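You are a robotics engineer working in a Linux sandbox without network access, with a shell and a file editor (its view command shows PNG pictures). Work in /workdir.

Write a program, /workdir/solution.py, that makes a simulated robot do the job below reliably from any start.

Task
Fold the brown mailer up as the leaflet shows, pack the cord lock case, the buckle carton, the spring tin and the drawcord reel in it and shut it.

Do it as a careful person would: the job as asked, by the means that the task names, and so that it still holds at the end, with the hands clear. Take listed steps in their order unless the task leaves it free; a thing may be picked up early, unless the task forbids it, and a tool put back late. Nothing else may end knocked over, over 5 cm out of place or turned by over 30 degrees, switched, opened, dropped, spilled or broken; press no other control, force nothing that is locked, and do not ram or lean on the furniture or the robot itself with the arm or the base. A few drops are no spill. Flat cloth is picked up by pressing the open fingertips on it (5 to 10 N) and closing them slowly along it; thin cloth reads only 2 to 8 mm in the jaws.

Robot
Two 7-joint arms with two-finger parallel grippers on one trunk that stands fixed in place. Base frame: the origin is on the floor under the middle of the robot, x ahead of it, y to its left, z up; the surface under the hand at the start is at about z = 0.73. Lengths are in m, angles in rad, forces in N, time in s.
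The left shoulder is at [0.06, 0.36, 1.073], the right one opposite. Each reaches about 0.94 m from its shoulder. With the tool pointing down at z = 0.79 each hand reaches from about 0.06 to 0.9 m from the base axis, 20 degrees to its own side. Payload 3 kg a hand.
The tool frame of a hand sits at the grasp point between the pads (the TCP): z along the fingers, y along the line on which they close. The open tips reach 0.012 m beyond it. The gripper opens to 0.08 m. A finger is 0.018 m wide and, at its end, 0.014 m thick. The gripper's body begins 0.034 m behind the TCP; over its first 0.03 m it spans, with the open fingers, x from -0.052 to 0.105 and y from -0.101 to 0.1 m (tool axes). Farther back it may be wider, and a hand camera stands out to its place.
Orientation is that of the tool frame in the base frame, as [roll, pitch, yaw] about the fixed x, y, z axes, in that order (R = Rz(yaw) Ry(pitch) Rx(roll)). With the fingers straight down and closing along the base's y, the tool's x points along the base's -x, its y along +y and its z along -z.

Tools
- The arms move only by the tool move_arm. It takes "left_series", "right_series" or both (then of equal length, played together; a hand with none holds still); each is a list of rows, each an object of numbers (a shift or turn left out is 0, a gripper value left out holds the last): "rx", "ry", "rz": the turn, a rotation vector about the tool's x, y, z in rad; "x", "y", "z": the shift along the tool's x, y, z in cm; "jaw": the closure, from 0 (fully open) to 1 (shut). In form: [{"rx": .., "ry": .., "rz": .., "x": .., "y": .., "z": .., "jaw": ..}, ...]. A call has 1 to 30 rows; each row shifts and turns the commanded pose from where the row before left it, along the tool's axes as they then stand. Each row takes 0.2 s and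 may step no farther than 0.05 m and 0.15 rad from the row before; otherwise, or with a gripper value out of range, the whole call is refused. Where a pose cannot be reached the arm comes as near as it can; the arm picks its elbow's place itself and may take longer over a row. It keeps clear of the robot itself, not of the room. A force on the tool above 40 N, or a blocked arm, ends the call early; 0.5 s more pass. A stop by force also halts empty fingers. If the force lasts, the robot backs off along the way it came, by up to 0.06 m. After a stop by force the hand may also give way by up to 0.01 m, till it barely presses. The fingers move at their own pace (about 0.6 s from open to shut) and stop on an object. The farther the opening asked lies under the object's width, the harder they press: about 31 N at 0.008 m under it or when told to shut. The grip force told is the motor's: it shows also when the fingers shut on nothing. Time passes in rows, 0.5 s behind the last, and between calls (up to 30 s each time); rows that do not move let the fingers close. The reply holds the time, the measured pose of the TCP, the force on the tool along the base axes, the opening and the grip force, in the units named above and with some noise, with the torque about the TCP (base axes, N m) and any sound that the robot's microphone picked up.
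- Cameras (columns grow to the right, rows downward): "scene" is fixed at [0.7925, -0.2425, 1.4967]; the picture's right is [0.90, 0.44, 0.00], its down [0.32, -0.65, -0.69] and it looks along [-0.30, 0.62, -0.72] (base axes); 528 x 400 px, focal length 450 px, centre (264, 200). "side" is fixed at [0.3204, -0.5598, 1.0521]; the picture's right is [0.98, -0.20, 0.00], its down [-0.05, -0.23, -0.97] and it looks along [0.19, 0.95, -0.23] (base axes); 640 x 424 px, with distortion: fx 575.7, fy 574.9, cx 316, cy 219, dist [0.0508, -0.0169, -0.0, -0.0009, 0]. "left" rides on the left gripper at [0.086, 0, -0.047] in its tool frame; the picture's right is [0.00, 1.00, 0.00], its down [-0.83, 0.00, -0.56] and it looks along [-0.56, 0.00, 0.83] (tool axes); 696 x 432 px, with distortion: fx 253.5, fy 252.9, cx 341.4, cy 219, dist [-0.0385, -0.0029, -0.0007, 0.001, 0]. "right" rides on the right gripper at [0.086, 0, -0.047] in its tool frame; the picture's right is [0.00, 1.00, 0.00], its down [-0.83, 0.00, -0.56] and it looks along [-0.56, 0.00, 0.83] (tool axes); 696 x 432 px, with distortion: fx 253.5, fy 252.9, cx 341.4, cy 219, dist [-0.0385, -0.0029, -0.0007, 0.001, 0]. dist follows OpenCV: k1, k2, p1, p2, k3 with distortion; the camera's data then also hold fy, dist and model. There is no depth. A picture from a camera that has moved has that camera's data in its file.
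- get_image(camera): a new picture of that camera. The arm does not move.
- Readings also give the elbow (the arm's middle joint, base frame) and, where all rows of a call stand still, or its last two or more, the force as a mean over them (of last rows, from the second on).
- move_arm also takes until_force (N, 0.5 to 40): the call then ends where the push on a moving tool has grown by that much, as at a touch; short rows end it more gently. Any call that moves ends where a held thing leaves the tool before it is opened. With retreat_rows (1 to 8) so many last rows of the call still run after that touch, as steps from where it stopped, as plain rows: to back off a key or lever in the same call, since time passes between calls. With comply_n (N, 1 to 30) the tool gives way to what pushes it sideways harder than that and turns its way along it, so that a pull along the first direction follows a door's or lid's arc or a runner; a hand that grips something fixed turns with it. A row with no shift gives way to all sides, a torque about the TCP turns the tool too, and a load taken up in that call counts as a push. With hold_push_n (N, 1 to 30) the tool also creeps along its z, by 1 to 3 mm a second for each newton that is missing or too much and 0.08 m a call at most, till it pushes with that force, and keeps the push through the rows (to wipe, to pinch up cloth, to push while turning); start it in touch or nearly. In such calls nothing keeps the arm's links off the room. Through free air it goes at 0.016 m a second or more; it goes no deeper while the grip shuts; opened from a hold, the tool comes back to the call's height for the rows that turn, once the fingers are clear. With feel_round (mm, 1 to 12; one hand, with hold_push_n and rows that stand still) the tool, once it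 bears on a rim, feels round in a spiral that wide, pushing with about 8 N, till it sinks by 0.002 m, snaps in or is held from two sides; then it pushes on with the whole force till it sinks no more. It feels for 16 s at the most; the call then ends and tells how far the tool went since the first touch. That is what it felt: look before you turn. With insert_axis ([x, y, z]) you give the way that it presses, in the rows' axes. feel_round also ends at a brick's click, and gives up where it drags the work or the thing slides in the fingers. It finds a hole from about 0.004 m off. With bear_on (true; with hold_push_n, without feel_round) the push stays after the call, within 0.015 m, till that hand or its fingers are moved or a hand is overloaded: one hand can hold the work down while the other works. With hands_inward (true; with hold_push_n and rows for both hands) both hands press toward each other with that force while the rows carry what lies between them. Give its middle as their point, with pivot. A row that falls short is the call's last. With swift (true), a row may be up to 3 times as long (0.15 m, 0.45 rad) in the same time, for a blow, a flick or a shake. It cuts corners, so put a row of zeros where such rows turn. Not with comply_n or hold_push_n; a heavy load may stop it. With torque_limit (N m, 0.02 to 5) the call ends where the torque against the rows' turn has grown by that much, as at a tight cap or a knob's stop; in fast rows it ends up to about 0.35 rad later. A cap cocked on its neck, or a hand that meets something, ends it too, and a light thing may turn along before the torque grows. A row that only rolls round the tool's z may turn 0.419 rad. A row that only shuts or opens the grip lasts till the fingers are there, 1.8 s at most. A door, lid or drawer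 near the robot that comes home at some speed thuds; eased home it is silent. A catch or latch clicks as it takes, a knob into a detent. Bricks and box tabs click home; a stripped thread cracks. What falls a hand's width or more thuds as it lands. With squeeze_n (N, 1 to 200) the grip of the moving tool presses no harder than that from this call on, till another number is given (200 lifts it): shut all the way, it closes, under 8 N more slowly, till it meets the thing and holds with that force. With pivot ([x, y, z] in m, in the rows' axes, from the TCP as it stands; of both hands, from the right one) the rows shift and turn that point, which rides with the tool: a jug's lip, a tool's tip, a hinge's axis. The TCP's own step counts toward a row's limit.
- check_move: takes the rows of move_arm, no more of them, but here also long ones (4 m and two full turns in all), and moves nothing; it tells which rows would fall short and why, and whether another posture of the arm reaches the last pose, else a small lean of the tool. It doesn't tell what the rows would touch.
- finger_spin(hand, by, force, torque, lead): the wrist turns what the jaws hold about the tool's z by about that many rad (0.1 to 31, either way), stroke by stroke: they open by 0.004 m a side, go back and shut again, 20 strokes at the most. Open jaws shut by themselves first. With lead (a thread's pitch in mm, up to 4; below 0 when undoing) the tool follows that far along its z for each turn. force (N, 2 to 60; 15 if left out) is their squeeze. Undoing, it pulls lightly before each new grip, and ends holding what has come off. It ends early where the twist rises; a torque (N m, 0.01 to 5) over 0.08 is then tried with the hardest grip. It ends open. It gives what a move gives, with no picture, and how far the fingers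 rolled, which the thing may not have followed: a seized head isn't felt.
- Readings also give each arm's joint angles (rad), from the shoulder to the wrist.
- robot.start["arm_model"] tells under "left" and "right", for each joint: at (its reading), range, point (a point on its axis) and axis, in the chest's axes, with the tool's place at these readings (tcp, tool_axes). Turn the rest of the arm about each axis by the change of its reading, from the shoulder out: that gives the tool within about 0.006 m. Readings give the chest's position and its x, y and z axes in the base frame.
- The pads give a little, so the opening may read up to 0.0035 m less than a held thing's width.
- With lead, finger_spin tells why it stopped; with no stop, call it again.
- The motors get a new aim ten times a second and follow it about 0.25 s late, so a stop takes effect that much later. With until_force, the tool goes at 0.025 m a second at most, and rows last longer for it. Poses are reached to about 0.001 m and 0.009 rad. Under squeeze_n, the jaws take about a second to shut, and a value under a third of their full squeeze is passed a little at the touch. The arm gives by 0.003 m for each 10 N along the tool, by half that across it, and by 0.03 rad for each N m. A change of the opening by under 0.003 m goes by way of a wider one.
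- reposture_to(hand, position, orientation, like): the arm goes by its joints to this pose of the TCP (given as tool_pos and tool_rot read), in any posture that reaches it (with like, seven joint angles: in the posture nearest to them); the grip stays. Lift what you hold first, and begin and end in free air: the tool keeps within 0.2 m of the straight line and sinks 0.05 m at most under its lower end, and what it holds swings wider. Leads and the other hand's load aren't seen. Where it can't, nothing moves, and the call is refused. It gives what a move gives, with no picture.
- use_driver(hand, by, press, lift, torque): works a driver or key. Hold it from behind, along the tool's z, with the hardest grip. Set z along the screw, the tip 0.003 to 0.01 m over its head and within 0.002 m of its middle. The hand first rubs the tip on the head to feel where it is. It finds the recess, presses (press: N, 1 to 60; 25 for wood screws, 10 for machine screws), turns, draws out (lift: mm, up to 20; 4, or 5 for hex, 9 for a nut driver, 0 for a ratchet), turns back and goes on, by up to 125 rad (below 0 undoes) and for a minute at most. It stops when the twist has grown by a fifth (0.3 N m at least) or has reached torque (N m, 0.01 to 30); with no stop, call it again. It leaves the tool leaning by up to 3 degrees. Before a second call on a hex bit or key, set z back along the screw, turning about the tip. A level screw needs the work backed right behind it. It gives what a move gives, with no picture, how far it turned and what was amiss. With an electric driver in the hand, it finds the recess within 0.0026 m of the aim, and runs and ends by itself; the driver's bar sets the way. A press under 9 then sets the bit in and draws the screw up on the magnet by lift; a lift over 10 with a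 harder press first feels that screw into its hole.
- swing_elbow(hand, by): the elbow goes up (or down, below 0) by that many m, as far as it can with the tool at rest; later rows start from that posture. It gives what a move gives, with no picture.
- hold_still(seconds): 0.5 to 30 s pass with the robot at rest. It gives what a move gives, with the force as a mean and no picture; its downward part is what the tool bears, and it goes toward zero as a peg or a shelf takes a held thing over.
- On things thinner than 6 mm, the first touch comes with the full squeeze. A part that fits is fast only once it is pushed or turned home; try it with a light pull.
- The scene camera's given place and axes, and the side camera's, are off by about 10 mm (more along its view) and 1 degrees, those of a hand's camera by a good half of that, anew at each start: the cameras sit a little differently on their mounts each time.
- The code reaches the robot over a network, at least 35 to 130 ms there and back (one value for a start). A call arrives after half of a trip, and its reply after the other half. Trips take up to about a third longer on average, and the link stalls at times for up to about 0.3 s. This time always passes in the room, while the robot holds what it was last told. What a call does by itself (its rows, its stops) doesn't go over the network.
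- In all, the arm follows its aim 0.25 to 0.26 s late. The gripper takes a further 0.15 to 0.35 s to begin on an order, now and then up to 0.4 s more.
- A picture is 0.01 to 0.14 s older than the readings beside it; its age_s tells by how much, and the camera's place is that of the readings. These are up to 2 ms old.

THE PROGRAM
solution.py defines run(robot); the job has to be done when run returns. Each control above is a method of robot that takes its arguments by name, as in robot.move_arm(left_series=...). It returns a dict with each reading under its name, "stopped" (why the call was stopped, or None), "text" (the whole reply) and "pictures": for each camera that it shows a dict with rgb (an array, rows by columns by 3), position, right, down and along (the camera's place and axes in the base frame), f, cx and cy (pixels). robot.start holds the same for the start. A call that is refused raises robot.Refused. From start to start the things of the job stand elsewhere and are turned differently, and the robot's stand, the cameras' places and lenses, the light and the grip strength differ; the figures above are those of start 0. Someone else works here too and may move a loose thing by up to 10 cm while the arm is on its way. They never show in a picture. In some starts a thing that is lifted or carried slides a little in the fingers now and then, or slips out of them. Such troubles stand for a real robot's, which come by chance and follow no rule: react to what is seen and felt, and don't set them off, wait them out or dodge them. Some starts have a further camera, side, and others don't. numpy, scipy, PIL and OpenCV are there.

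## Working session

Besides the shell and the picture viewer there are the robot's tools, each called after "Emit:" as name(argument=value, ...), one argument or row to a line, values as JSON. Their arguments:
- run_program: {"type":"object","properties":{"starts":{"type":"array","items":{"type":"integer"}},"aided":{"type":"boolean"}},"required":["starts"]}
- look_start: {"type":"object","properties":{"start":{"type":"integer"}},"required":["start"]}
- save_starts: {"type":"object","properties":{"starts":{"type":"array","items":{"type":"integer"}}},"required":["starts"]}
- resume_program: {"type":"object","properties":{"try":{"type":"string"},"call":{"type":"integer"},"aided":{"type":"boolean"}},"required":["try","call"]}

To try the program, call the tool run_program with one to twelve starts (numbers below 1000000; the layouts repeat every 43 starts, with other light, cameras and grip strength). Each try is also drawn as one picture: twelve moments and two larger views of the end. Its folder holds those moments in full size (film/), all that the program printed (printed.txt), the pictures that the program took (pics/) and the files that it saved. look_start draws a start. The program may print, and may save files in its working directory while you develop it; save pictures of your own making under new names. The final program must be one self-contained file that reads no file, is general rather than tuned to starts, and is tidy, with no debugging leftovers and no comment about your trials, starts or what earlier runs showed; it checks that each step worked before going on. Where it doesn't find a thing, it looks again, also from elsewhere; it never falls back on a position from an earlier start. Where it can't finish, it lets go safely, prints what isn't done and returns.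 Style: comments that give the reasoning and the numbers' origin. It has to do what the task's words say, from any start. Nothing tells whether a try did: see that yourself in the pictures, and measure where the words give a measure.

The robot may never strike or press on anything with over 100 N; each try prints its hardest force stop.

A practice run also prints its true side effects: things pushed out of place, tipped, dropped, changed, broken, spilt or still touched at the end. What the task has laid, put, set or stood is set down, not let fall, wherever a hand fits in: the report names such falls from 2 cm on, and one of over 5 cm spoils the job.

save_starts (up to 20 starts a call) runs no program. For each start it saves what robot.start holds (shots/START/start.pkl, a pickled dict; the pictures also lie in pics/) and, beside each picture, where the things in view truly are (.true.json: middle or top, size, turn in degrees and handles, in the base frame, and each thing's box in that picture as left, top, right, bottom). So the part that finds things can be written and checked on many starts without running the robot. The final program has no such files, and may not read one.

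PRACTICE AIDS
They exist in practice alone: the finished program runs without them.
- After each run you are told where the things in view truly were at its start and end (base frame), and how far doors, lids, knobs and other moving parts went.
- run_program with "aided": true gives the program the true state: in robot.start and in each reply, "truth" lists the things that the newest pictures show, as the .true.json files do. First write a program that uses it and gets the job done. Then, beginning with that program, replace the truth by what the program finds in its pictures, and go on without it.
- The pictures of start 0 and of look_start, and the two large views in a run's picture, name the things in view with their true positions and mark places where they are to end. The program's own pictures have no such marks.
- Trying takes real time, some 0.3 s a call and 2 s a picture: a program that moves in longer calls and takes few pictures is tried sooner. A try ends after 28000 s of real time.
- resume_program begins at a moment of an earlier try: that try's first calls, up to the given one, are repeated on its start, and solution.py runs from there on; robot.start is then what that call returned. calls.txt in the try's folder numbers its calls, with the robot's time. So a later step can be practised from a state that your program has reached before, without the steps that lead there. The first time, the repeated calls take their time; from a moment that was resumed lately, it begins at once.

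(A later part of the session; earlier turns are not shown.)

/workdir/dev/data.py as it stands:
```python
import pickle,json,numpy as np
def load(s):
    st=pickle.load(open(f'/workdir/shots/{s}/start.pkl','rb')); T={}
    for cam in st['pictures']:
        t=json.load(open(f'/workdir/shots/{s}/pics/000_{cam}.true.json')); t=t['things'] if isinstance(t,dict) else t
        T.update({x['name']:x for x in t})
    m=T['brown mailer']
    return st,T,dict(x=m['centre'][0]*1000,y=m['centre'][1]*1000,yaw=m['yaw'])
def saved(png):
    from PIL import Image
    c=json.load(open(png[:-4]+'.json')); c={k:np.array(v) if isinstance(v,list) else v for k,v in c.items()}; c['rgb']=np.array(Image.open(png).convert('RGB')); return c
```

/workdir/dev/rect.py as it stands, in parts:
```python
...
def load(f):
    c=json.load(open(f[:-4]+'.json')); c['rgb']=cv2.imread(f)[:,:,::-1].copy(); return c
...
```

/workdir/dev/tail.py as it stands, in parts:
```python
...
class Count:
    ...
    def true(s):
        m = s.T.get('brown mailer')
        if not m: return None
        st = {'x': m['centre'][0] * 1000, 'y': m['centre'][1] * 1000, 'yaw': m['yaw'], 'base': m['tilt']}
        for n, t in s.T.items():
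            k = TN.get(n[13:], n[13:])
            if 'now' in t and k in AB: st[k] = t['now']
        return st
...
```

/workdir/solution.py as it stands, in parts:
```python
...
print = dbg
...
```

```bash
cd /workdir && ls runs/089_start238 runs/089_start238/film && ls runs/089_start238/pics | grep png | tail -50 | tr '\n' ' ' && wc -l runs/089_start238/calls.txt && grep -n "left the tool" runs/089_start238/calls.txt | cut -c1-200; tail -130 runs/089_start238/calls.txt | cut -c1-150 | head -100
```

```text
runs/089_start238:
calls.txt
film
film.png
pics
printed.txt
solution.py

runs/089_start238/film:
00_0s.png
01_35s.png
02_74s.png
03_100s.png
04_143s.png
05_183s.png
06_261s.png
07_326s.png
08_456s.png
09_564s.png
10_735s.png
11_800s.png
302_left.png 303_right.png 305_left.png 307_left.png 309_left.png 313_left.png 322_left.png 323_right.png 325_left.png 327_left.png 329_left.png 333_left.png 342_left.png 343_right.png 345_left.png 347_left.png 349_left.png 353_left.png 362_left.png 363_right.png 365_left.png 367_left.png 369_left.png 373_left.png 386_left.png 389_left.png 400_left.png 403_left.png 415_left.png 419_left.png 431_left.png 432_right.png 434_left.png 436_left.png 444_left.png 445_right.png 447_left.png 449_left.png 456_left.png 457_right.png 459_left.png 461_left.png 468_left.png 469_right.png 472_left.png 474_left.png 481_left.png 482_right.png 484_left.png 486_left.png 440 runs/089_start238/calls.txt
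311 591.6 s move_arm
312 592.9 s move_arm
313 594.9 s move_arm
314 596.5 s move_arm
315 599.8 s reposture_to
316 602.3 s reposture_to
317 602.3 s get_image
318 602.4 s get_image
319 606.2 s reposture_to
320 606.2 s get_image
321 607.1 s move_arm
322 607.1 s get_image
323 609.2 s reposture_to
324 609.3 s get_image
325 613.2 s reposture_to
326 615.3 s reposture_to
327 616.9 s move_arm
328 617.0 s get_image
329 618.2 s move_arm
330 619.9 s move_arm
331 621.6 s move_arm
332 622.8 s move_arm
333 627.9 s move_arm
334 629.6 s move_arm
335 630.8 s move_arm
336 633.2 s move_arm
337 634.9 s move_arm
338 637.2 s move_arm
339 639.4 s move_arm
340 639.5 s get_image
341 642.6 s reposture_to
342 644.4 s move_arm
343 644.4 s get_image
344 645.8 s move_arm
345 647.6 s move_arm
346 649.2 s move_arm
347 650.8 s move_arm
348 655.5 s move_arm
349 657.3 s move_arm
350 658.6 s move_arm
351 661.8 s move_arm
352 664.0 s move_arm
353 664.0 s get_image
354 667.4 s reposture_to
355 668.9 s move_arm
356 669.0 s get_image
357 670.2 s move_arm
358 672.0 s move_arm
359 673.6 s move_arm
360 674.8 s move_arm
361 680.0 s move_arm
362 681.7 s move_arm
363 683.8 s move_arm
364 686.9 s move_arm
365 688.4 s move_arm
366 689.1 s move_arm
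367 691.1 s move_arm
368 691.2 s get_image
369 695.6 s reposture_to
370 697.1 s move_arm
371 697.2 s get_image
372 698.4 s move_arm
373 700.2 s move_arm
374 701.9 s move_arm
375 703.0 s move_arm
376 708.6 s move_arm
377 710.8 s move_arm
378 711.8 s move_arm
379 713.7 s move_arm
380 715.8 s move_arm
381 719.3 s reposture_to
382 721.9 s reposture_to
383 722.0 s get_image
384 722.1 s get_image
385 726.7 s reposture_to
386 726.8 s get_image
387 727.6 s move_arm
388 727.7 s get_image
389 729.5 s move_arm
390 731.3 s move_arm
391 733.2 s move_arm
392 734.6 s move_arm
393 738.1 s reposture_to
394 739.0 s reposture_to
395 739.1 s get_image
396 739.2 s get_image
397 743.0 s reposture_to
398 743.1 s get_image
399 744.0 s move_arm
400 744.0 s get_image
401 745.8 s move_arm
402 747.6 s move_arm
403 749.6 s move_arm
404 750.9 s move_arm
405 754.4 s reposture_to
406 755.4 s reposture_to
407 755.4 s get_image
408 755.5 s get_image
409 759.3 s reposture_to
410 759.4 s get_image
```

```bash
cd /workdir && grep -n -v "^\[[0-9]*\]    " runs/090_start227/dbg.txt | sed -n '/=== 9/,/=== 13/p' | cut -c1-200; echo ----; grep -n -v "^\[[0-9]*\]    " runs/090_start238/dbg.txt | sed -n '/=== 9/,/=== 13/p' | cut -c1-200
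```

```text
256:[258] === 9 packing the spring tin t=503 real 359
259:[261] SPOT spring tin (485,476) err(3.9,-1.9) 0 score 0.84
263:packing the spring tin: the spring tin is not in the jaws
268:[270] LOOK lr 0.99 err(-0.3,1.5) -0.1 B85(+0) L3(-1) rP88(+6) rI92(-6)
270:[272] LOOK l 0.93 err(-0.2,1.9) -0.4 rP88(+6) rI92(-6)
273:[276] SPOT spring tin (539,447) err(2.8,-0.0) 0 score 0.84
277:[280] SPOT spring tin (538,445) err(2.1,-1.8) 0 score 0.83
287:[290] LOOK l 0.96 err(0.6,1.0) -0.4 rP88(+6) rI92(-6)
288:[290] === 10 packing the cord lock case t=558 real 382
291:[293] SPOT cord lock case (707,537) err(1.2,-1.2) -0 score 0.66
301:[303] LOOK l 1.00 err(-0.2,1.7) -0.5 rP88(+6) rI92(-6)
302:[303] === 11 packing the buckle carton t=585 real 392
305:[306] SPOT buckle carton (383,536) err(0.3,0.5) 1 score 0.26
315:[316] LOOK l 0.96 err(-0.3,0.7) -0.6 rP88(+6) rI92(-6)
316:[316] === 12 packing the drawcord reel t=610 real 403
319:[319] SPOT drawcord reel (627,358) err(3.5,0.2) 0 score 0.87
329:[329] LOOK l 0.96 err(-0.5,1.7) 0.3 rP88(+6) rI92(-6)
330:[329] === 13 bending the tuck t=632 real 411
----
258:[256] === 9 packing the spring tin t=514 real 361
261:[259] SPOT spring tin (617,310) err(1.0,-4.0) 0 score 0.83
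271:[269] LOOK l 0.99 err(0.8,1.5) 0.6 rP88(+4) rI92(-4)
272:[269] === 10 packing the cord lock case t=540 real 371
275:[272] SPOT cord lock case (788,446) err(-0.0,-0.3) 0 score 0.73
285:[282] LOOK l 0.99 err(0.4,1.6) 0.5 rP88(+4) rI92(-4)
286:[282] === 11 packing the buckle carton t=565 real 382
289:[285] SPOT buckle carton (538,467) err(0.6,-0.5) 0 score 0.26
299:[295] LOOK l 0.99 err(0.6,1.7) 0.6 rP88(+4) rI92(-4)
300:[295] === 12 packing the drawcord reel t=589 real 391
303:[298] SPOT drawcord reel (693,422) err(0.6,-3.0) 0 score 0.87
313:[308] LOOK l 0.98 err(0.2,1.7) 0.5 rP88(+4) rI92(-4)
314:[308] === 13 bending the tuck t=613 real 401
```

```bash
cd /workdir && cat dev/mont.py; ls runs/089_start238/pics | grep png | tail -58 | head -10 | tr '\n' ' '; python3 - <<'P'
from PIL import Image, ImageDraw
import glob
d='runs/089_start238/pics/'
names=sorted(glob.glob(d+'*_left.png'))
names=[n for n in names if 285<=int(n.split('/')[-1][:3])<=420]
print([n.split('/')[-1] for n in names])
W,H=464,288
sel=names[:12]
for k,sel in enumerate((names[:12],names[12:28])):
    im=Image.new('RGB',(W*4,H*((len(sel)+3)//4)))
    for i,n in enumerate(sel):
        t=Image.open(n).convert('RGB').resize((W,H)); ImageDraw.Draw(t).text((4,4),n.split('/')[-1],fill=(255,0,0)); im.paste(t,((i%4)*W,(i//4)*H))
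    im.save(f'/tmp/m{k}.png')
P
```

```text
import sys,cv2,numpy as np
# usage: mont.py out cols scale rot files...
out,cols,scale,rt=sys.argv[1],int(sys.argv[2]),float(sys.argv[3]),int(sys.argv[4]); fs=sys.argv[5:]
ims=[]
for f in fs:
    i=cv2.imread(f)
    if rt and ('left' in f or 'right' in f): i=i[::-1,::-1].copy()
    i=cv2.resize(i,None,fx=scale,fy=scale,interpolation=cv2.INTER_CUBIC if scale>1 else cv2.INTER_AREA)
    cv2.putText(i,f.split('/')[-1][:-4],(3,14),0,0.5,(0,255,255),1)
    ims.append(i)
H=max(i.shape[0] for i in ims);W=max(i.shape[1] for i in ims)
rows=(len(ims)+cols-1)//cols
M=np.zeros((rows*H,cols*W,3),np.uint8)
for k,i in enumerate(ims): M[k//cols*H:k//cols*H+i.shape[0],k%cols*W:k%cols*W+i.shape[1]]=i
cv2.imwrite(out,M)
219_right.png 234_left.png 250_right.png 252_right.png 259_left.png 284_left.png 287_left.png 291_left.png 302_left.png 303_right.png ['287_left.png', '291_left.png', '302_left.png', '305_left.png', '307_left.png', '309_left.png', '313_left.png', '322_left.png', '325_left.png', '327_left.png', '329_left.png', '333_left.png', '342_left.png', '345_left.png', '347_left.png', '349_left.png', '353_left.png', '362_left.png', '365_left.png', '367_left.png', '369_left.png', '373_left.png', '386_left.png', '389_left.png', '400_left.png', '403_left.png', '415_left.png', '419_left.png']
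```

View /tmp/m0.png

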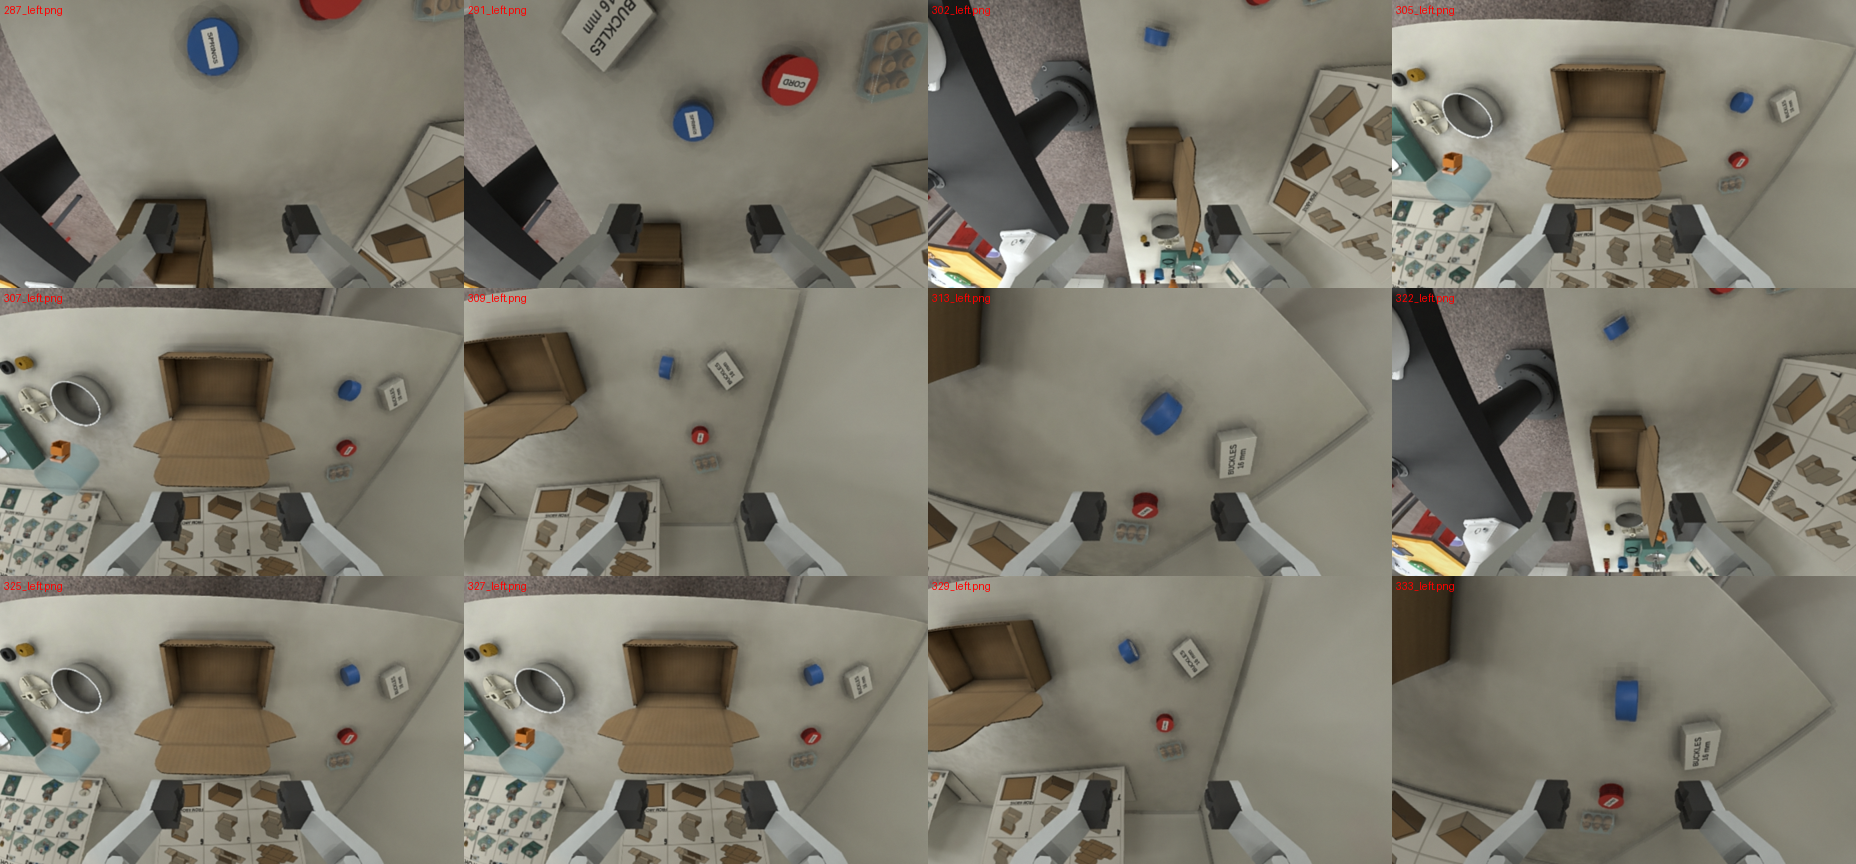

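View /tmp/m1.png

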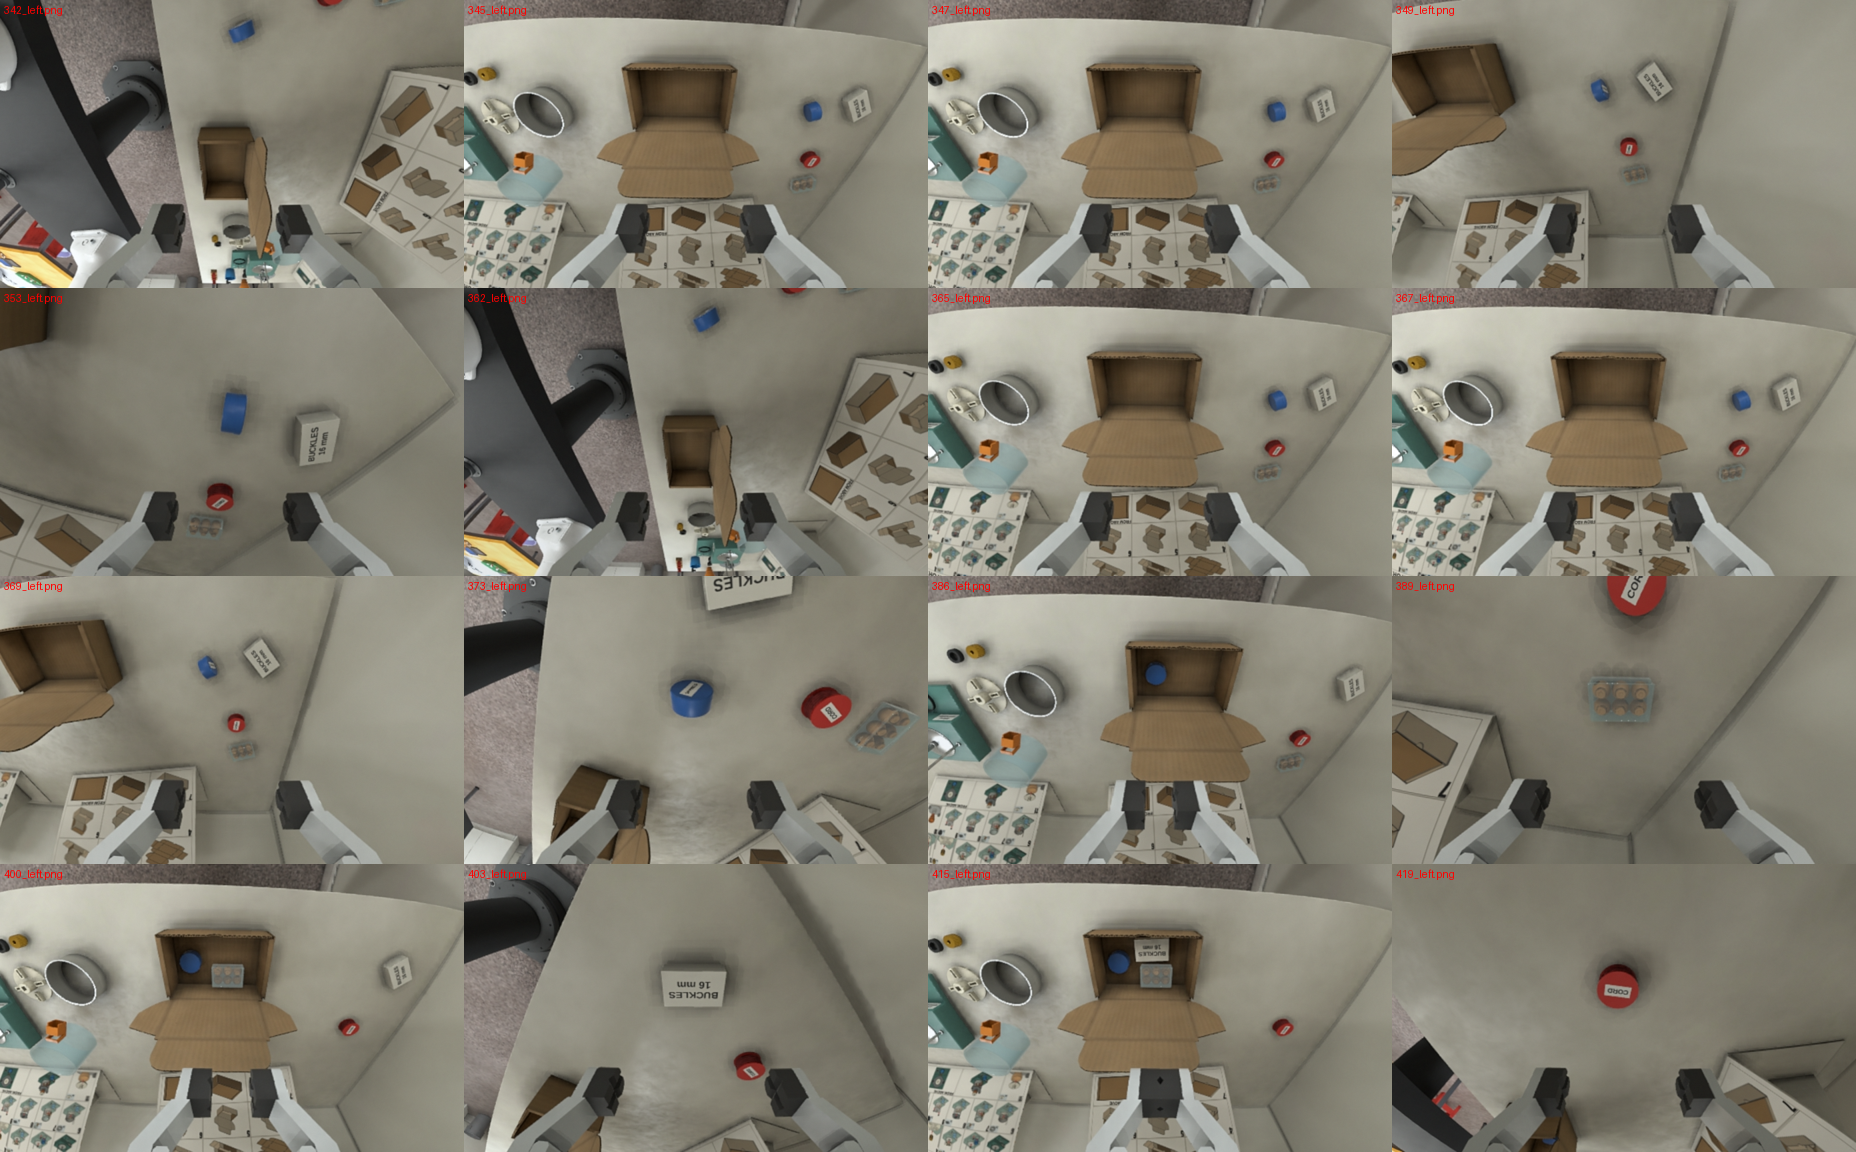

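```bash
cd /workdir && cat src/c_find.py; grep -n "ITEMS" src/a_geo.py src/b_see.py
```

```text
# name: (length, width, height); a round thing has no turn to find.
ITEMS = {'spring tin': (41, 41, 20), 'cord lock case': (64, 44, 22),
         'buckle carton': (62, 40, 21), 'drawcord reel': (42, 42, 21)}
GRID = 1.5


def is_round(name):
    return ITEMS[name][0] == ITEMS[name][1]


def item_looks(name, shot):
    """What tells the item from the table: an image, the height at which the pattern lies, and the least score."""
    if name == 'drawcord reel':
        return np.clip(shot.rosy - 0.3, 0, 0.4) / 0.4, 11, 0.35
    if name == 'spring tin':
        return np.clip(-shot.yellow - 0.15, 0, 0.3) / 0.3, 10, 0.35
    if name == 'cord lock case':
        return np.clip(shot.rosy, -0.1, 0.2) * (np.abs(shot.yellow) < 0.4) / 0.2, 13, 0.15
    # From afar the carton's print blurs, and it scores less.
    return np.exp(shot.light - np.median(shot.light)), 21, 0.04 if shot.place[2] > TABLE + 250 else 0.11


def item_pattern(name, yaw):
    """A pattern that sums to nought; its positive and negative parts each weigh one."""
    span = np.arange(-33, 34) * GRID
    u = np.abs(span[:, None] * cos(yaw) + span * sin(yaw))
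    v = np.abs(span * cos(yaw) - span[:, None] * sin(yaw))
    length, width, _ = ITEMS[name]
    # Distance outside the item's outline.
    out = np.hypot(u, v) - length / 2 if is_round(name) else np.maximum(u - length / 2, v - width / 2)
    if is_round(name):
        return blur(np.float32((out < 0) / (out < 0).sum() - (out > 12) / (out > 12).sum()), 4)
    if name == 'cord lock case':
        # Two rows of three orange cord locks, 19 mm apart, in a bluish rim.
        high = np.minimum(np.hypot(u, v - 9.5), np.hypot(u - 19, v - 9.5)) < 7
        low = (out > -3) & (out < 4)
    else:
        # A white margin between the darker print and the shade round the carton.
        high = (out < 0) & (out > -6)
        low = ((out > 0) & (out < 7)) | ((u < 22) & (v < 11))
    return blur(np.float32(high / high.sum() - low / low.sum()), 0.7)


def find_item(name, shot, room, state, area):
    """The item's x, y, yaw and score within area = (x from, x to, y from, y to), or None."""
    image, height, least = item_looks(name, shot)
    xs, ys = (np.arange(low - 33 * GRID, high + 34 * GRID, GRID) for low, high in (area[:2], area[2:]))
    view, seen = shot.from_above(np.float32(image), xs, ys, height)
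    # The mailer, the leaflet and the table's edge would mislead, and so would the two bright round things.
    seen &= ~shot.on_mailer(state, xs, ys, height) & (xs[:, None] < room.foot(ys) + 20) & (xs[:, None] > room.edge + 5)
    if is_round(name):
        view = cv2.morphologyEx(view, cv2.MORPH_CLOSE, np.ones((13, 13)))  # fills in the white label
    else:
        bright = np.float32((shot.rosy > 0.5) | (shot.yellow < -0.35))
        seen &= blur(shot.from_above(bright, xs, ys, height)[0], 4) < 0.08
    seen = np.float32(seen)
    # What isn't seen takes the shade of its surroundings.
    view = view * seen + (1 - seen) * blur(view * seen, 8) / np.maximum(blur(seen, 8), 1e-4)
    possible = (cv2.blur(seen, (31, 31)) > 0.85) & room.on_table(xs[:, None], ys, 5)
    if name == 'buckle carton':
        # A deep shadow may pass for the print, but only thin strokes vanish under a closing. They darken it by 11 % or more.
        strokes = cv2.morphologyEx(view, cv2.MORPH_BLACKHAT, np.ones((7, 7)))
        possible = possible * np.minimum(1, cv2.blur(strokes, (15, 15)) / 0.11)
    yaws = [0] if is_round(name) else np.arange(0, 180, 6)
    scores = np.array([cv2.matchTemplate(view, item_pattern(name, yaw), cv2.TM_CCORR) for yaw in yaws])
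    scores *= possible[33:-33, 33:-33]
    k, row, column = np.unravel_index(np.argmax(scores), scores.shape)
    best = scores[k, row, column]
    if best < least:
        return None
    # The middle of the peak is steadier than its top.
    turns = np.arange(-3, 4) if len(yaws) > 1 else np.zeros(1, int)
    near = np.pad(scores, ((0, 0), (5, 5), (5, 5)))[(k + turns) % len(yaws), row:row + 11, column:column + 11]
    weights = np.maximum(near - 0.85 * best, 0)
    dk, dr, dc = ((weights * (i - i.mean())).sum() / weights.sum() for i in np.indices(near.shape))
    return {'x': xs[row + 33] + dr * GRID, 'y': ys[column + 33] + dc * GRID, 'yaw': 6 * (k + dk), 'score': best}


class Room:
    """What bounds the free table: its front edge, the wall on the left and the leaflet at the back."""

    XS, YS = np.arange(150, 1050, 2.0), np.arange(-450, 850, 2.0)

    def __init__(self, shots, blank):
        xs, ys = self.XS, self.YS
        # The floor is darker than the table. The robot's stand is darker still, so the edge is the farthest clear step.
        steps = self.all_along(np.hstack([s[:, np.abs(ys - blank['y']) < 350] for s in self.slopes(shots, 0)]))
        steps *= xs < blank['x']
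        self.edge = float(xs[(steps >= min(0.025, steps.max())) & (steps >= np.roll(steps, 1))].max())
        # The wall throws a dark seam some 22 mm before its face.
        steps = self.all_along(np.vstack([-s[np.abs(xs - self.edge - 200) < 180] for s in self.slopes(shots, 1)]).T)
        self.wall = float(ys[np.argmax(steps * (ys > blank['y'] + 250))]) + 22
        self.feet = self.leaflet_foot(shots, blank)
        # The leaflet is 265 mm high and leans back by 0.6 of its height.
        self.leaflet = np.array([(x + 0.6 * z + 15, y, TABLE + z) for x, y in zip(self.feet[::20], ys[::20])
                                 if x < xs[-1] for z in range(25, 266, 40)]).reshape(-1, 3)

    def slopes(self, shots, axis):
        """Each shot's change of brightness along the axis; NaN where there is card or no view."""
        for shot in shots:
            light, seen = shot.from_above(shot.light, self.XS, self.YS)
            bare = seen & (shot.from_above(shot.brown, self.XS, self.YS)[0] < 0.5)
            bare = cv2.erode(np.uint8(bare), np.ones((9, 9))) > 0
            yield np.where(bare, np.gradient(blur(light, 1.5), axis=axis), np.nan)

    @staticmethod
    def all_along(values):
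        """Each row's median, or 0 where too little of the row was seen."""
        counted = np.isfinite(values).sum(1) > 40
        typical = np.zeros(len(values))
        typical[counted] = np.nanmedian(values[counted], axis=1)
        return typical

    def leaflet_foot(self, shots, blank):
        """For each y, where the leaflet stands: 30 mm before the nearest of its brown drawings."""
        xs, ys = self.XS, self.YS
        drawn = np.zeros((len(xs), len(ys)), bool)
        for shot in shots:
            brown, seen = shot.from_above(shot.brown * (shot.rosy > 0.05), xs, ys)
            patches = np.uint8(seen & (brown > 0.7) & ~shot.on_mailer(blank, xs, ys, 0, 15))
            drawn |= cv2.morphologyEx(patches, cv2.MORPH_OPEN, np.ones((13, 13))) > 0
        drawn &= (xs[:, None] > self.edge + 370) & (ys > self.wall - 720) & (ys < self.wall - 30)
        nearest = np.float32(np.where(drawn.any(0), xs[drawn.argmax(0)] - 30, xs[-1]))
        # The sheet goes on between the drawings and 50 mm beyond them; to the right stands another like it.
        feet = cv2.erode(nearest[None], np.ones((1, 51)))[0]
        right = ys < self.wall - 560
        feet[right] = np.minimum(feet[right], feet[~right][:75].min())
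        return feet

    def foot(self, y):
        return np.interp(y, self.YS, self.feet)

    def on_table(self, x, y, margin):
        return (x > self.edge + margin) & (x < self.foot(y) - margin) & (y < self.wall - margin)

    def clearance(self, balls):
        """The least distance to the wall or the leaflet, for each set of balls."""
        centres, radii = balls
        least = (self.wall - centres[:, :, 1] - radii).min(1)
        return np.minimum(least, gap(balls, (self.leaflet, vec(15)))) if len(self.leaflet) else least
```

```bash
cd /workdir && cat runs/089_start227/printed.txt | cut -c1-150; cat > dev/lm.py <<'P'
# usage: lm.py run from to [cols] : montage of left pictures
from PIL import Image, ImageDraw
import glob,sys
run,a,b=sys.argv[1],int(sys.argv[2]),int(sys.argv[3]); C=int(sys.argv[4]) if len(sys.argv)>4 else 4
names=[n for n in sorted(glob.glob(f'/workdir/runs/{run}/pics/*_left.png')) if a<=int(n.split('/')[-1][:3])<=b]
print([n.split('/')[-1][:3] for n in names])
W,H=(464,288) if C>2 else (696,432)
im=Image.new('RGB',(W*C,H*((len(names)+C-1)//C)))
for i,n in enumerate(names):
    t=Image.open(n).convert('RGB').resize((W,H)); ImageDraw.Draw(t).text((4,4),n.split('/')[-1],fill=(255,0,0)); im.paste(t,((i%C)*W,(i//C)*H))
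im.save('/tmp/m0.png')
P
ls runs/089_start227/pics | grep left.png | tail -24 | tr '\n' ' '
```

```text
raising the front wall: the front stands at -2 degrees
raising the front wall: the front stands at -2 degrees
packing the cord lock case: the cord lock case is not in the jaws
packing the cord lock case: the cord lock case is no longer there
packing the cord lock case: the left arm cannot reach
packing the cord lock case: the left arm cannot reach
packing the cord lock case: the left arm cannot reach
packing the cord lock case: the left arm cannot reach
Not done: packing the cord lock case, packing the buckle carton, packing the drawcord reel, bending the tuck, bending the left wing, bending the right
212_left.png 222_left.png 224_left.png 234_left.png 237_left.png 294_left.png 325_left.png 355_left.png 358_left.png 368_left.png 372_left.png 380_left.png 383_left.png 385_left.png 387_left.png 389_left.png 392_left.png 398_left.png 401_left.png 403_left.png 405_left.png 408_left.png 422_left.png 426_left.png 
```

```bash
cd /workdir && python3 dev/lm.py 089_start227 368 430
```

```text
['368', '372', '380', '383', '385', '387', '389', '392', '398', '401', '403', '405', '408', '422', '426']
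```

View /tmp/m0.png

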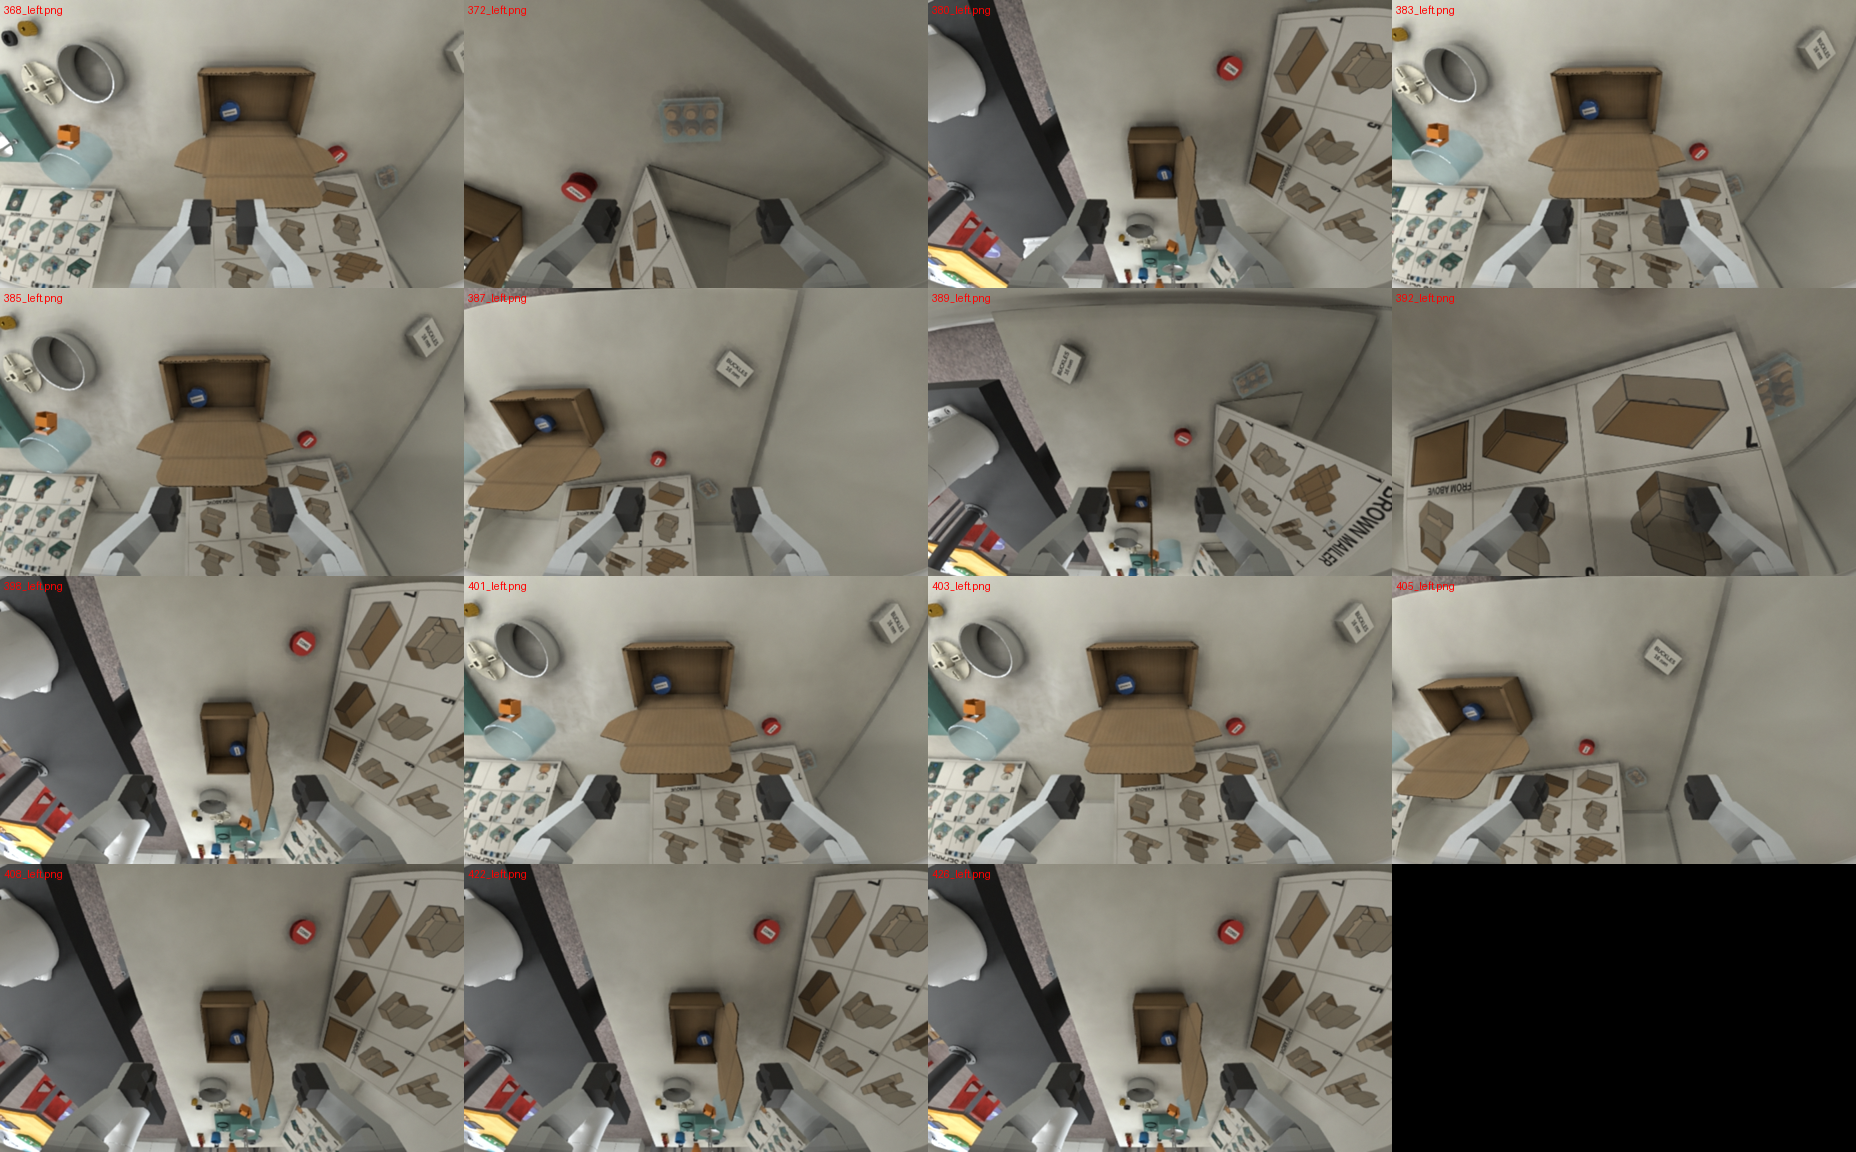

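```bash
cd /workdir && cat dev/mock2.py | head -80; ls shots | tr '\n' ' '; python3 - <<'P'
import json,glob
for f in glob.glob('/workdir/shots/12/pics/*.true.json'):
    d=json.load(open(f)); t=d['things'] if isinstance(d,dict) else d
    for x in t:
        if 'mailer ' not in x['name']: print(f.split('/')[-1][:8],{k:v for k,v in x.items() if k!='box'})
P
```

```text
"""kinematics-only check of src/ over the layouts: mock2.py [-v] starts..."""
import sys,glob,time,os
os.environ['OMP_NUM_THREADS']=os.environ['OPENBLAS_NUM_THREADS']='1'
from data import *
exec(compile(''.join(open(f).read() for f in sorted(glob.glob('/workdir/src/[a-z]_*.py'))),'/workdir/solution.py','exec'))
cv2.setNumThreads(1)
np.set_printoptions(precision=1,suppress=True,linewidth=200)
VERB='-v' in sys.argv
class Mock:
    class Refused(Exception): pass
    def __init__(s,n):
        s.st,s.T,s.m=load(n); st=s.st; s.arm={h:Arm(st['arm_model'][h],st['chest position'],st['chest axes']) for h in OTHER}
        s.q={h:np.array([st[h+'_joint angles']]) for h in OTHER}; s.w={h:.08 for h in OTHER}; s.t=0; s.cmd={h:[x[0] for x in s.arm[h].forward(s.q[h])[:2]] for h in OTHER}
        s.start=dict(st,**s.reply()); s.reset(); s.bot=None
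    def reset(s): s.near={}; s.g=s.c=999; s.cost=0; s.slack=9; s.jump=0; s.swung=0; s.ring=(999,)
    def reply(s):
        r=dict(stopped=None,text='click click',clock=s.t)
        for h,a in s.arm.items():
            p,R,_,_=a.forward(s.q[h]); r.update({h+'_tool_pos':p[0]/1000,h+'_tool_rot':Rotation.from_matrix(R[0]).as_euler('xyz'),h+'_ft_force':[0,0,30*(getattr(s,'step',0)<16)],h+'_width':s.w[h],h+'_joint angles':s.q[h][0]})
        return r
    def check(s):
        B={h:s.arm[h].balls(s.q[h]) for h in OTHER}; g=gap(B['left'],B['right'])[0]; c=min(s.bot.room.clearance(some(b,0,-3))[0] for b in B.values())
        if os.environ.get('SL') and getattr(s,'step',0)==int(os.environ['SL']):
            for h,a in s.arm.items():
                sl=np.minimum(s.q[h]-a.low,a.high-s.q[h])[0]; f=sys._getframe(1)
                while f.f_code.co_name in('go','grip','shift','together','move_arm','reposture_to','approach'): f=f.f_back
                if sl.min()<.03: print('   slack',h,sl.argmin(),f.f_code.co_name,f.f_back.f_code.co_name,f.f_lineno,s.q[h][0])
        s.g=min(s.g,g); s.c=min(s.c,c); s.slack=min(s.slack,*[np.minimum(s.q[h]-a.low,a.high-s.q[h]).min() for h,a in s.arm.items()])
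        b=B['right']; d=b[0][0]-vec(s.bot.room.edge+175,s.bot.room.wall-815,TABLE+40); d=np.hypot(np.maximum(0,np.hypot(d[:,0],d[:,1])-50),np.maximum(0,d[:,2]))-b[1]; d[-2:]=999
        if d.min()<s.ring[0]:
            f=sys._getframe(1)
            while f.f_code.co_name in('go','grip','shift','rise','together','move_arm','reposture_to','swing','approach'): f=f.f_back
            s.ring=(round(d.min()),int(d.argmin())-17,f.f_code.co_name)
        if os.environ.get('LOW') and s.bot.place:
            f=sys._getframe(1)
            while f.f_code.co_name in('go','grip','shift','rise','together','move_arm','reposture_to','swing','approach','pinch'): f=f.f_back
            for h in OTHER:
                p,R,_,_=s.arm[h].forward(s.q[h]); p=p[0]; R=R[0]; w=s.w[h]*500
                P=np.array([(x,sd*(w+y),z) for x in(-9,9) for sd in(-1,1) for y,z in((0,12),(13.5,12),(17,-10),(25,-30))])@R.T+p; r_=np.zeros(len(P))
                P=np.vstack([P,HAND[:-3,:3]@R.T+p]); r_=np.r_[r_,HAND[:-3,3]]; k=P[:,2]-r_<TABLE+(25 if os.environ['LOW']=='1' else 45)
                pl=s.bot.first_place if s.step<5 else s.bot.place
                for q_,rr in zip(P[k],r_[k]):
                    d=q_[:2]-(pl['x'],pl['y'])
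                    if (d[1]+rr>150 if os.environ['LOW']=='1' else d[1]-rr<-215): s.low.setdefault((s.step,f.f_code.co_name,h[0],int(rr)),[]).append(d)
        if VERB and min(g,c)<12:
            f=sys._getframe(1)
            while f.f_code.co_name in('go','grip','shift','rise','together','move_arm','reposture_to','swing','approach'): f=f.f_back
            key=(f.f_code.co_name,f.f_lineno,'arm' if g<c else 'room'); b=B['left']; wl=s.bot.room.wall-b[0][0,:,1]-b[1]
            D=np.linalg.norm(B['left'][0][0][:,None]-B['right'][0][0],axis=2)-b[1][:,None]-b[1]
            if min(g,c)<s.near.get(key,(12,))[0]: s.near[key]=(round(min(g,c)),tuple(map(int,np.unravel_index(D.argmin(),D.shape))) if g<c else ('wall',int(wl.argmin()),round(wl.min())),s.q['left'][0],s.q['right'][0])
    def move_arm(s,left_series=None,right_series=None,**kw):
        S={h:x for h,x in(('left',left_series),('right',right_series)) if x}
        for i in range(max(map(len,S.values()))):
            for h,x in S.items():
                row=x[i]; p,R=s.cmd[h]; d=np.array([row.get(c,0) for c in'xyz'])*10; rv=[row.get('r'+c,0) for c in'xyz']
                assert np.linalg.norm(d)<=50 and np.linalg.norm(rv)<=.15
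                s.cmd[h]=p+R@d,R@Rotation.from_rotvec(rv).as_matrix(); q,_=s.arm[h].solve(s.q[h],*s.cmd[h],10); s.jump=max(s.jump,np.abs(q-s.q[h]).max()); s.q[h]=q
                if 'jaw' in row: s.w[h]=.08*(1-row['jaw'])
            s.t+=.2; s.check()
        s.t+=.6; return s.reply()
    def reposture_to(s,hand,position,orientation,like):
        s.cmd[hand]=np.array(position)*1000,Rotation.from_euler('xyz',orientation).as_matrix(); q0=s.q[hand]; q1,_=s.arm[hand].solve(np.array([like]),*s.cmd[hand],10)
        for u in np.linspace(0,1,12): s.q[hand]=q0+(q1-q0)*u; s.check()
        s.t+=3; s.cost=max(s.cost,s.bot.lastcost); return s.reply()
    def swing_elbow(s,hand,by):
        a=s.arm[hand]; s.swung+=1; h=lambda q:a.forward(q)[2][0,3,2]; h0=h(s.q[hand])
        for _ in range(60):
            c=[a.solve(s.q[hand]+d*vec(.02,0,-.02,0,0,0,0),*s.cmd[hand],10)[0] for d in(1,-1)]; q=max(c,key=h)
            if h(q)<=h(s.q[hand]) or h(q)>h0+by*1000: break
            s.q[hand]=q
        return s.reply()
    def hold_still(s,seconds): s.t+=seconds; return s.reply()
_Bot=Bot
class Bot(_Bot):
    def plan(s,*a): r=super().plan(*a); s.lastcost=r[1]; return r
    def swing(s,hand,way,leave_room=None):
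        if VERB:
            s.rise(hand); others=s.balls(OTHER[hand]); q,c=_Bot.plan(s,hand,way,others,leave_room)
            if c>9 and q is not None:
                a=s.arm[hand]; b=a.balls(q); f=sys._getframe(1)
0 1 10 11 12 13 14 15 16 17 18 19 2 20 21 22 23 24 25 26 27 28 29 3 30 31 32 33 34 35 36 37 38 39 4 40 41 42 5 6 7 8 9 000_side {'name': 'brown mailer', 'centre': [0.372, 0.156, 0.731], 'size': [0.186, 0.111, 0.003], 'yaw': -92.0, 'tilt': 0, 'foot_top_z': [0.73, 0.733]}
000_side {'name': 'cord lock case', 'centre': [0.706, 0.538, 0.741], 'size': [0.064, 0.044, 0.022], 'yaw': 34.0, 'tilt': 0, 'foot_top_z': [0.73, 0.752]}
000_side {'name': 'buckle carton', 'centre': [0.383, 0.535, 0.74], 'size': [0.062, 0.04, 0.021], 'yaw': 55.0, 'tilt': 0, 'foot_top_z': [0.73, 0.751]}
000_side {'name': 'spring tin', 'centre': [0.481, 0.478, 0.74], 'size': [0.041, 0.041, 0.02], 'yaw': 66.0, 'tilt': 0, 'foot_top_z': [0.73, 0.75]}
000_side {'name': 'drawcord reel', 'centre': [0.623, 0.358, 0.74], 'size': [0.042, 0.042, 0.021], 'yaw': -30.0, 'tilt': 0, 'foot_top_z': [0.73, 0.751]}
000_scen {'name': 'brown mailer', 'centre': [0.372, 0.156, 0.731], 'size': [0.186, 0.111, 0.003], 'yaw': -92.0, 'tilt': 0, 'foot_top_z': [0.73, 0.733]}
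000_scen {'name': 'cord lock case', 'centre': [0.706, 0.538, 0.741], 'size': [0.064, 0.044, 0.022], 'yaw': 34.0, 'tilt': 0, 'foot_top_z': [0.73, 0.752]}
000_scen {'name': 'buckle carton', 'centre': [0.383, 0.535, 0.74], 'size': [0.062, 0.04, 0.021], 'yaw': 55.0, 'tilt': 0, 'foot_top_z': [0.73, 0.751]}
000_scen {'name': 'spring tin', 'centre': [0.481, 0.478, 0.74], 'size': [0.041, 0.041, 0.02], 'yaw': 66.0, 'tilt': 0, 'foot_top_z': [0.73, 0.75]}
000_scen {'name': 'drawcord reel', 'centre': [0.623, 0.358, 0.74], 'size': [0.042, 0.042, 0.021], 'yaw': -30.0, 'tilt': 0, 'foot_top_z': [0.73, 0.751]}
000_righ {'name': 'brown mailer', 'centre': [0.372, 0.156, 0.731], 'size': [0.186, 0.111, 0.003], 'yaw': -92.0, 'tilt': 0, 'foot_top_z': [0.73, 0.733]}
000_righ {'name': 'cord lock case', 'centre': [0.706, 0.538, 0.741], 'size': [0.064, 0.044, 0.022], 'yaw': 34.0, 'tilt': 0, 'foot_top_z': [0.73, 0.752]}
000_righ {'name': 'buckle carton', 'centre': [0.383, 0.535, 0.74], 'size': [0.062, 0.04, 0.021], 'yaw': 55.0, 'tilt': 0, 'foot_top_z': [0.73, 0.751]}
000_righ {'name': 'spring tin', 'centre': [0.481, 0.478, 0.74], 'size': [0.041, 0.041, 0.02], 'yaw': 66.0, 'tilt': 0, 'foot_top_z': [0.73, 0.75]}
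000_righ {'name': 'drawcord reel', 'centre': [0.623, 0.358, 0.74], 'size': [0.042, 0.042, 0.021], 'yaw': -30.0, 'tilt': 0, 'foot_top_z': [0.73, 0.751]}
000_left {'name': 'brown mailer', 'centre': [0.372, 0.156, 0.731], 'size': [0.186, 0.111, 0.003], 'yaw': -92.0, 'tilt': 0, 'foot_top_z': [0.73, 0.733]}
000_left {'name': 'cord lock case', 'centre': [0.706, 0.538, 0.741], 'size': [0.064, 0.044, 0.022], 'yaw': 34.0, 'tilt': 0, 'foot_top_z': [0.73, 0.752]}
000_left {'name': 'buckle carton', 'centre': [0.383, 0.535, 0.74], 'size': [0.062, 0.04, 0.021], 'yaw': 55.0, 'tilt': 0, 'foot_top_z': [0.73, 0.751]}
000_left {'name': 'spring tin', 'centre': [0.481, 0.478, 0.74], 'size': [0.041, 0.041, 0.02], 'yaw': 66.0, 'tilt': 0, 'foot_top_z': [0.73, 0.75]}
000_left {'name': 'drawcord reel', 'centre': [0.623, 0.358, 0.74], 'size': [0.042, 0.042, 0.021], 'yaw': -30.0, 'tilt': 0, 'foot_top_z': [0.73, 0.751]}
```

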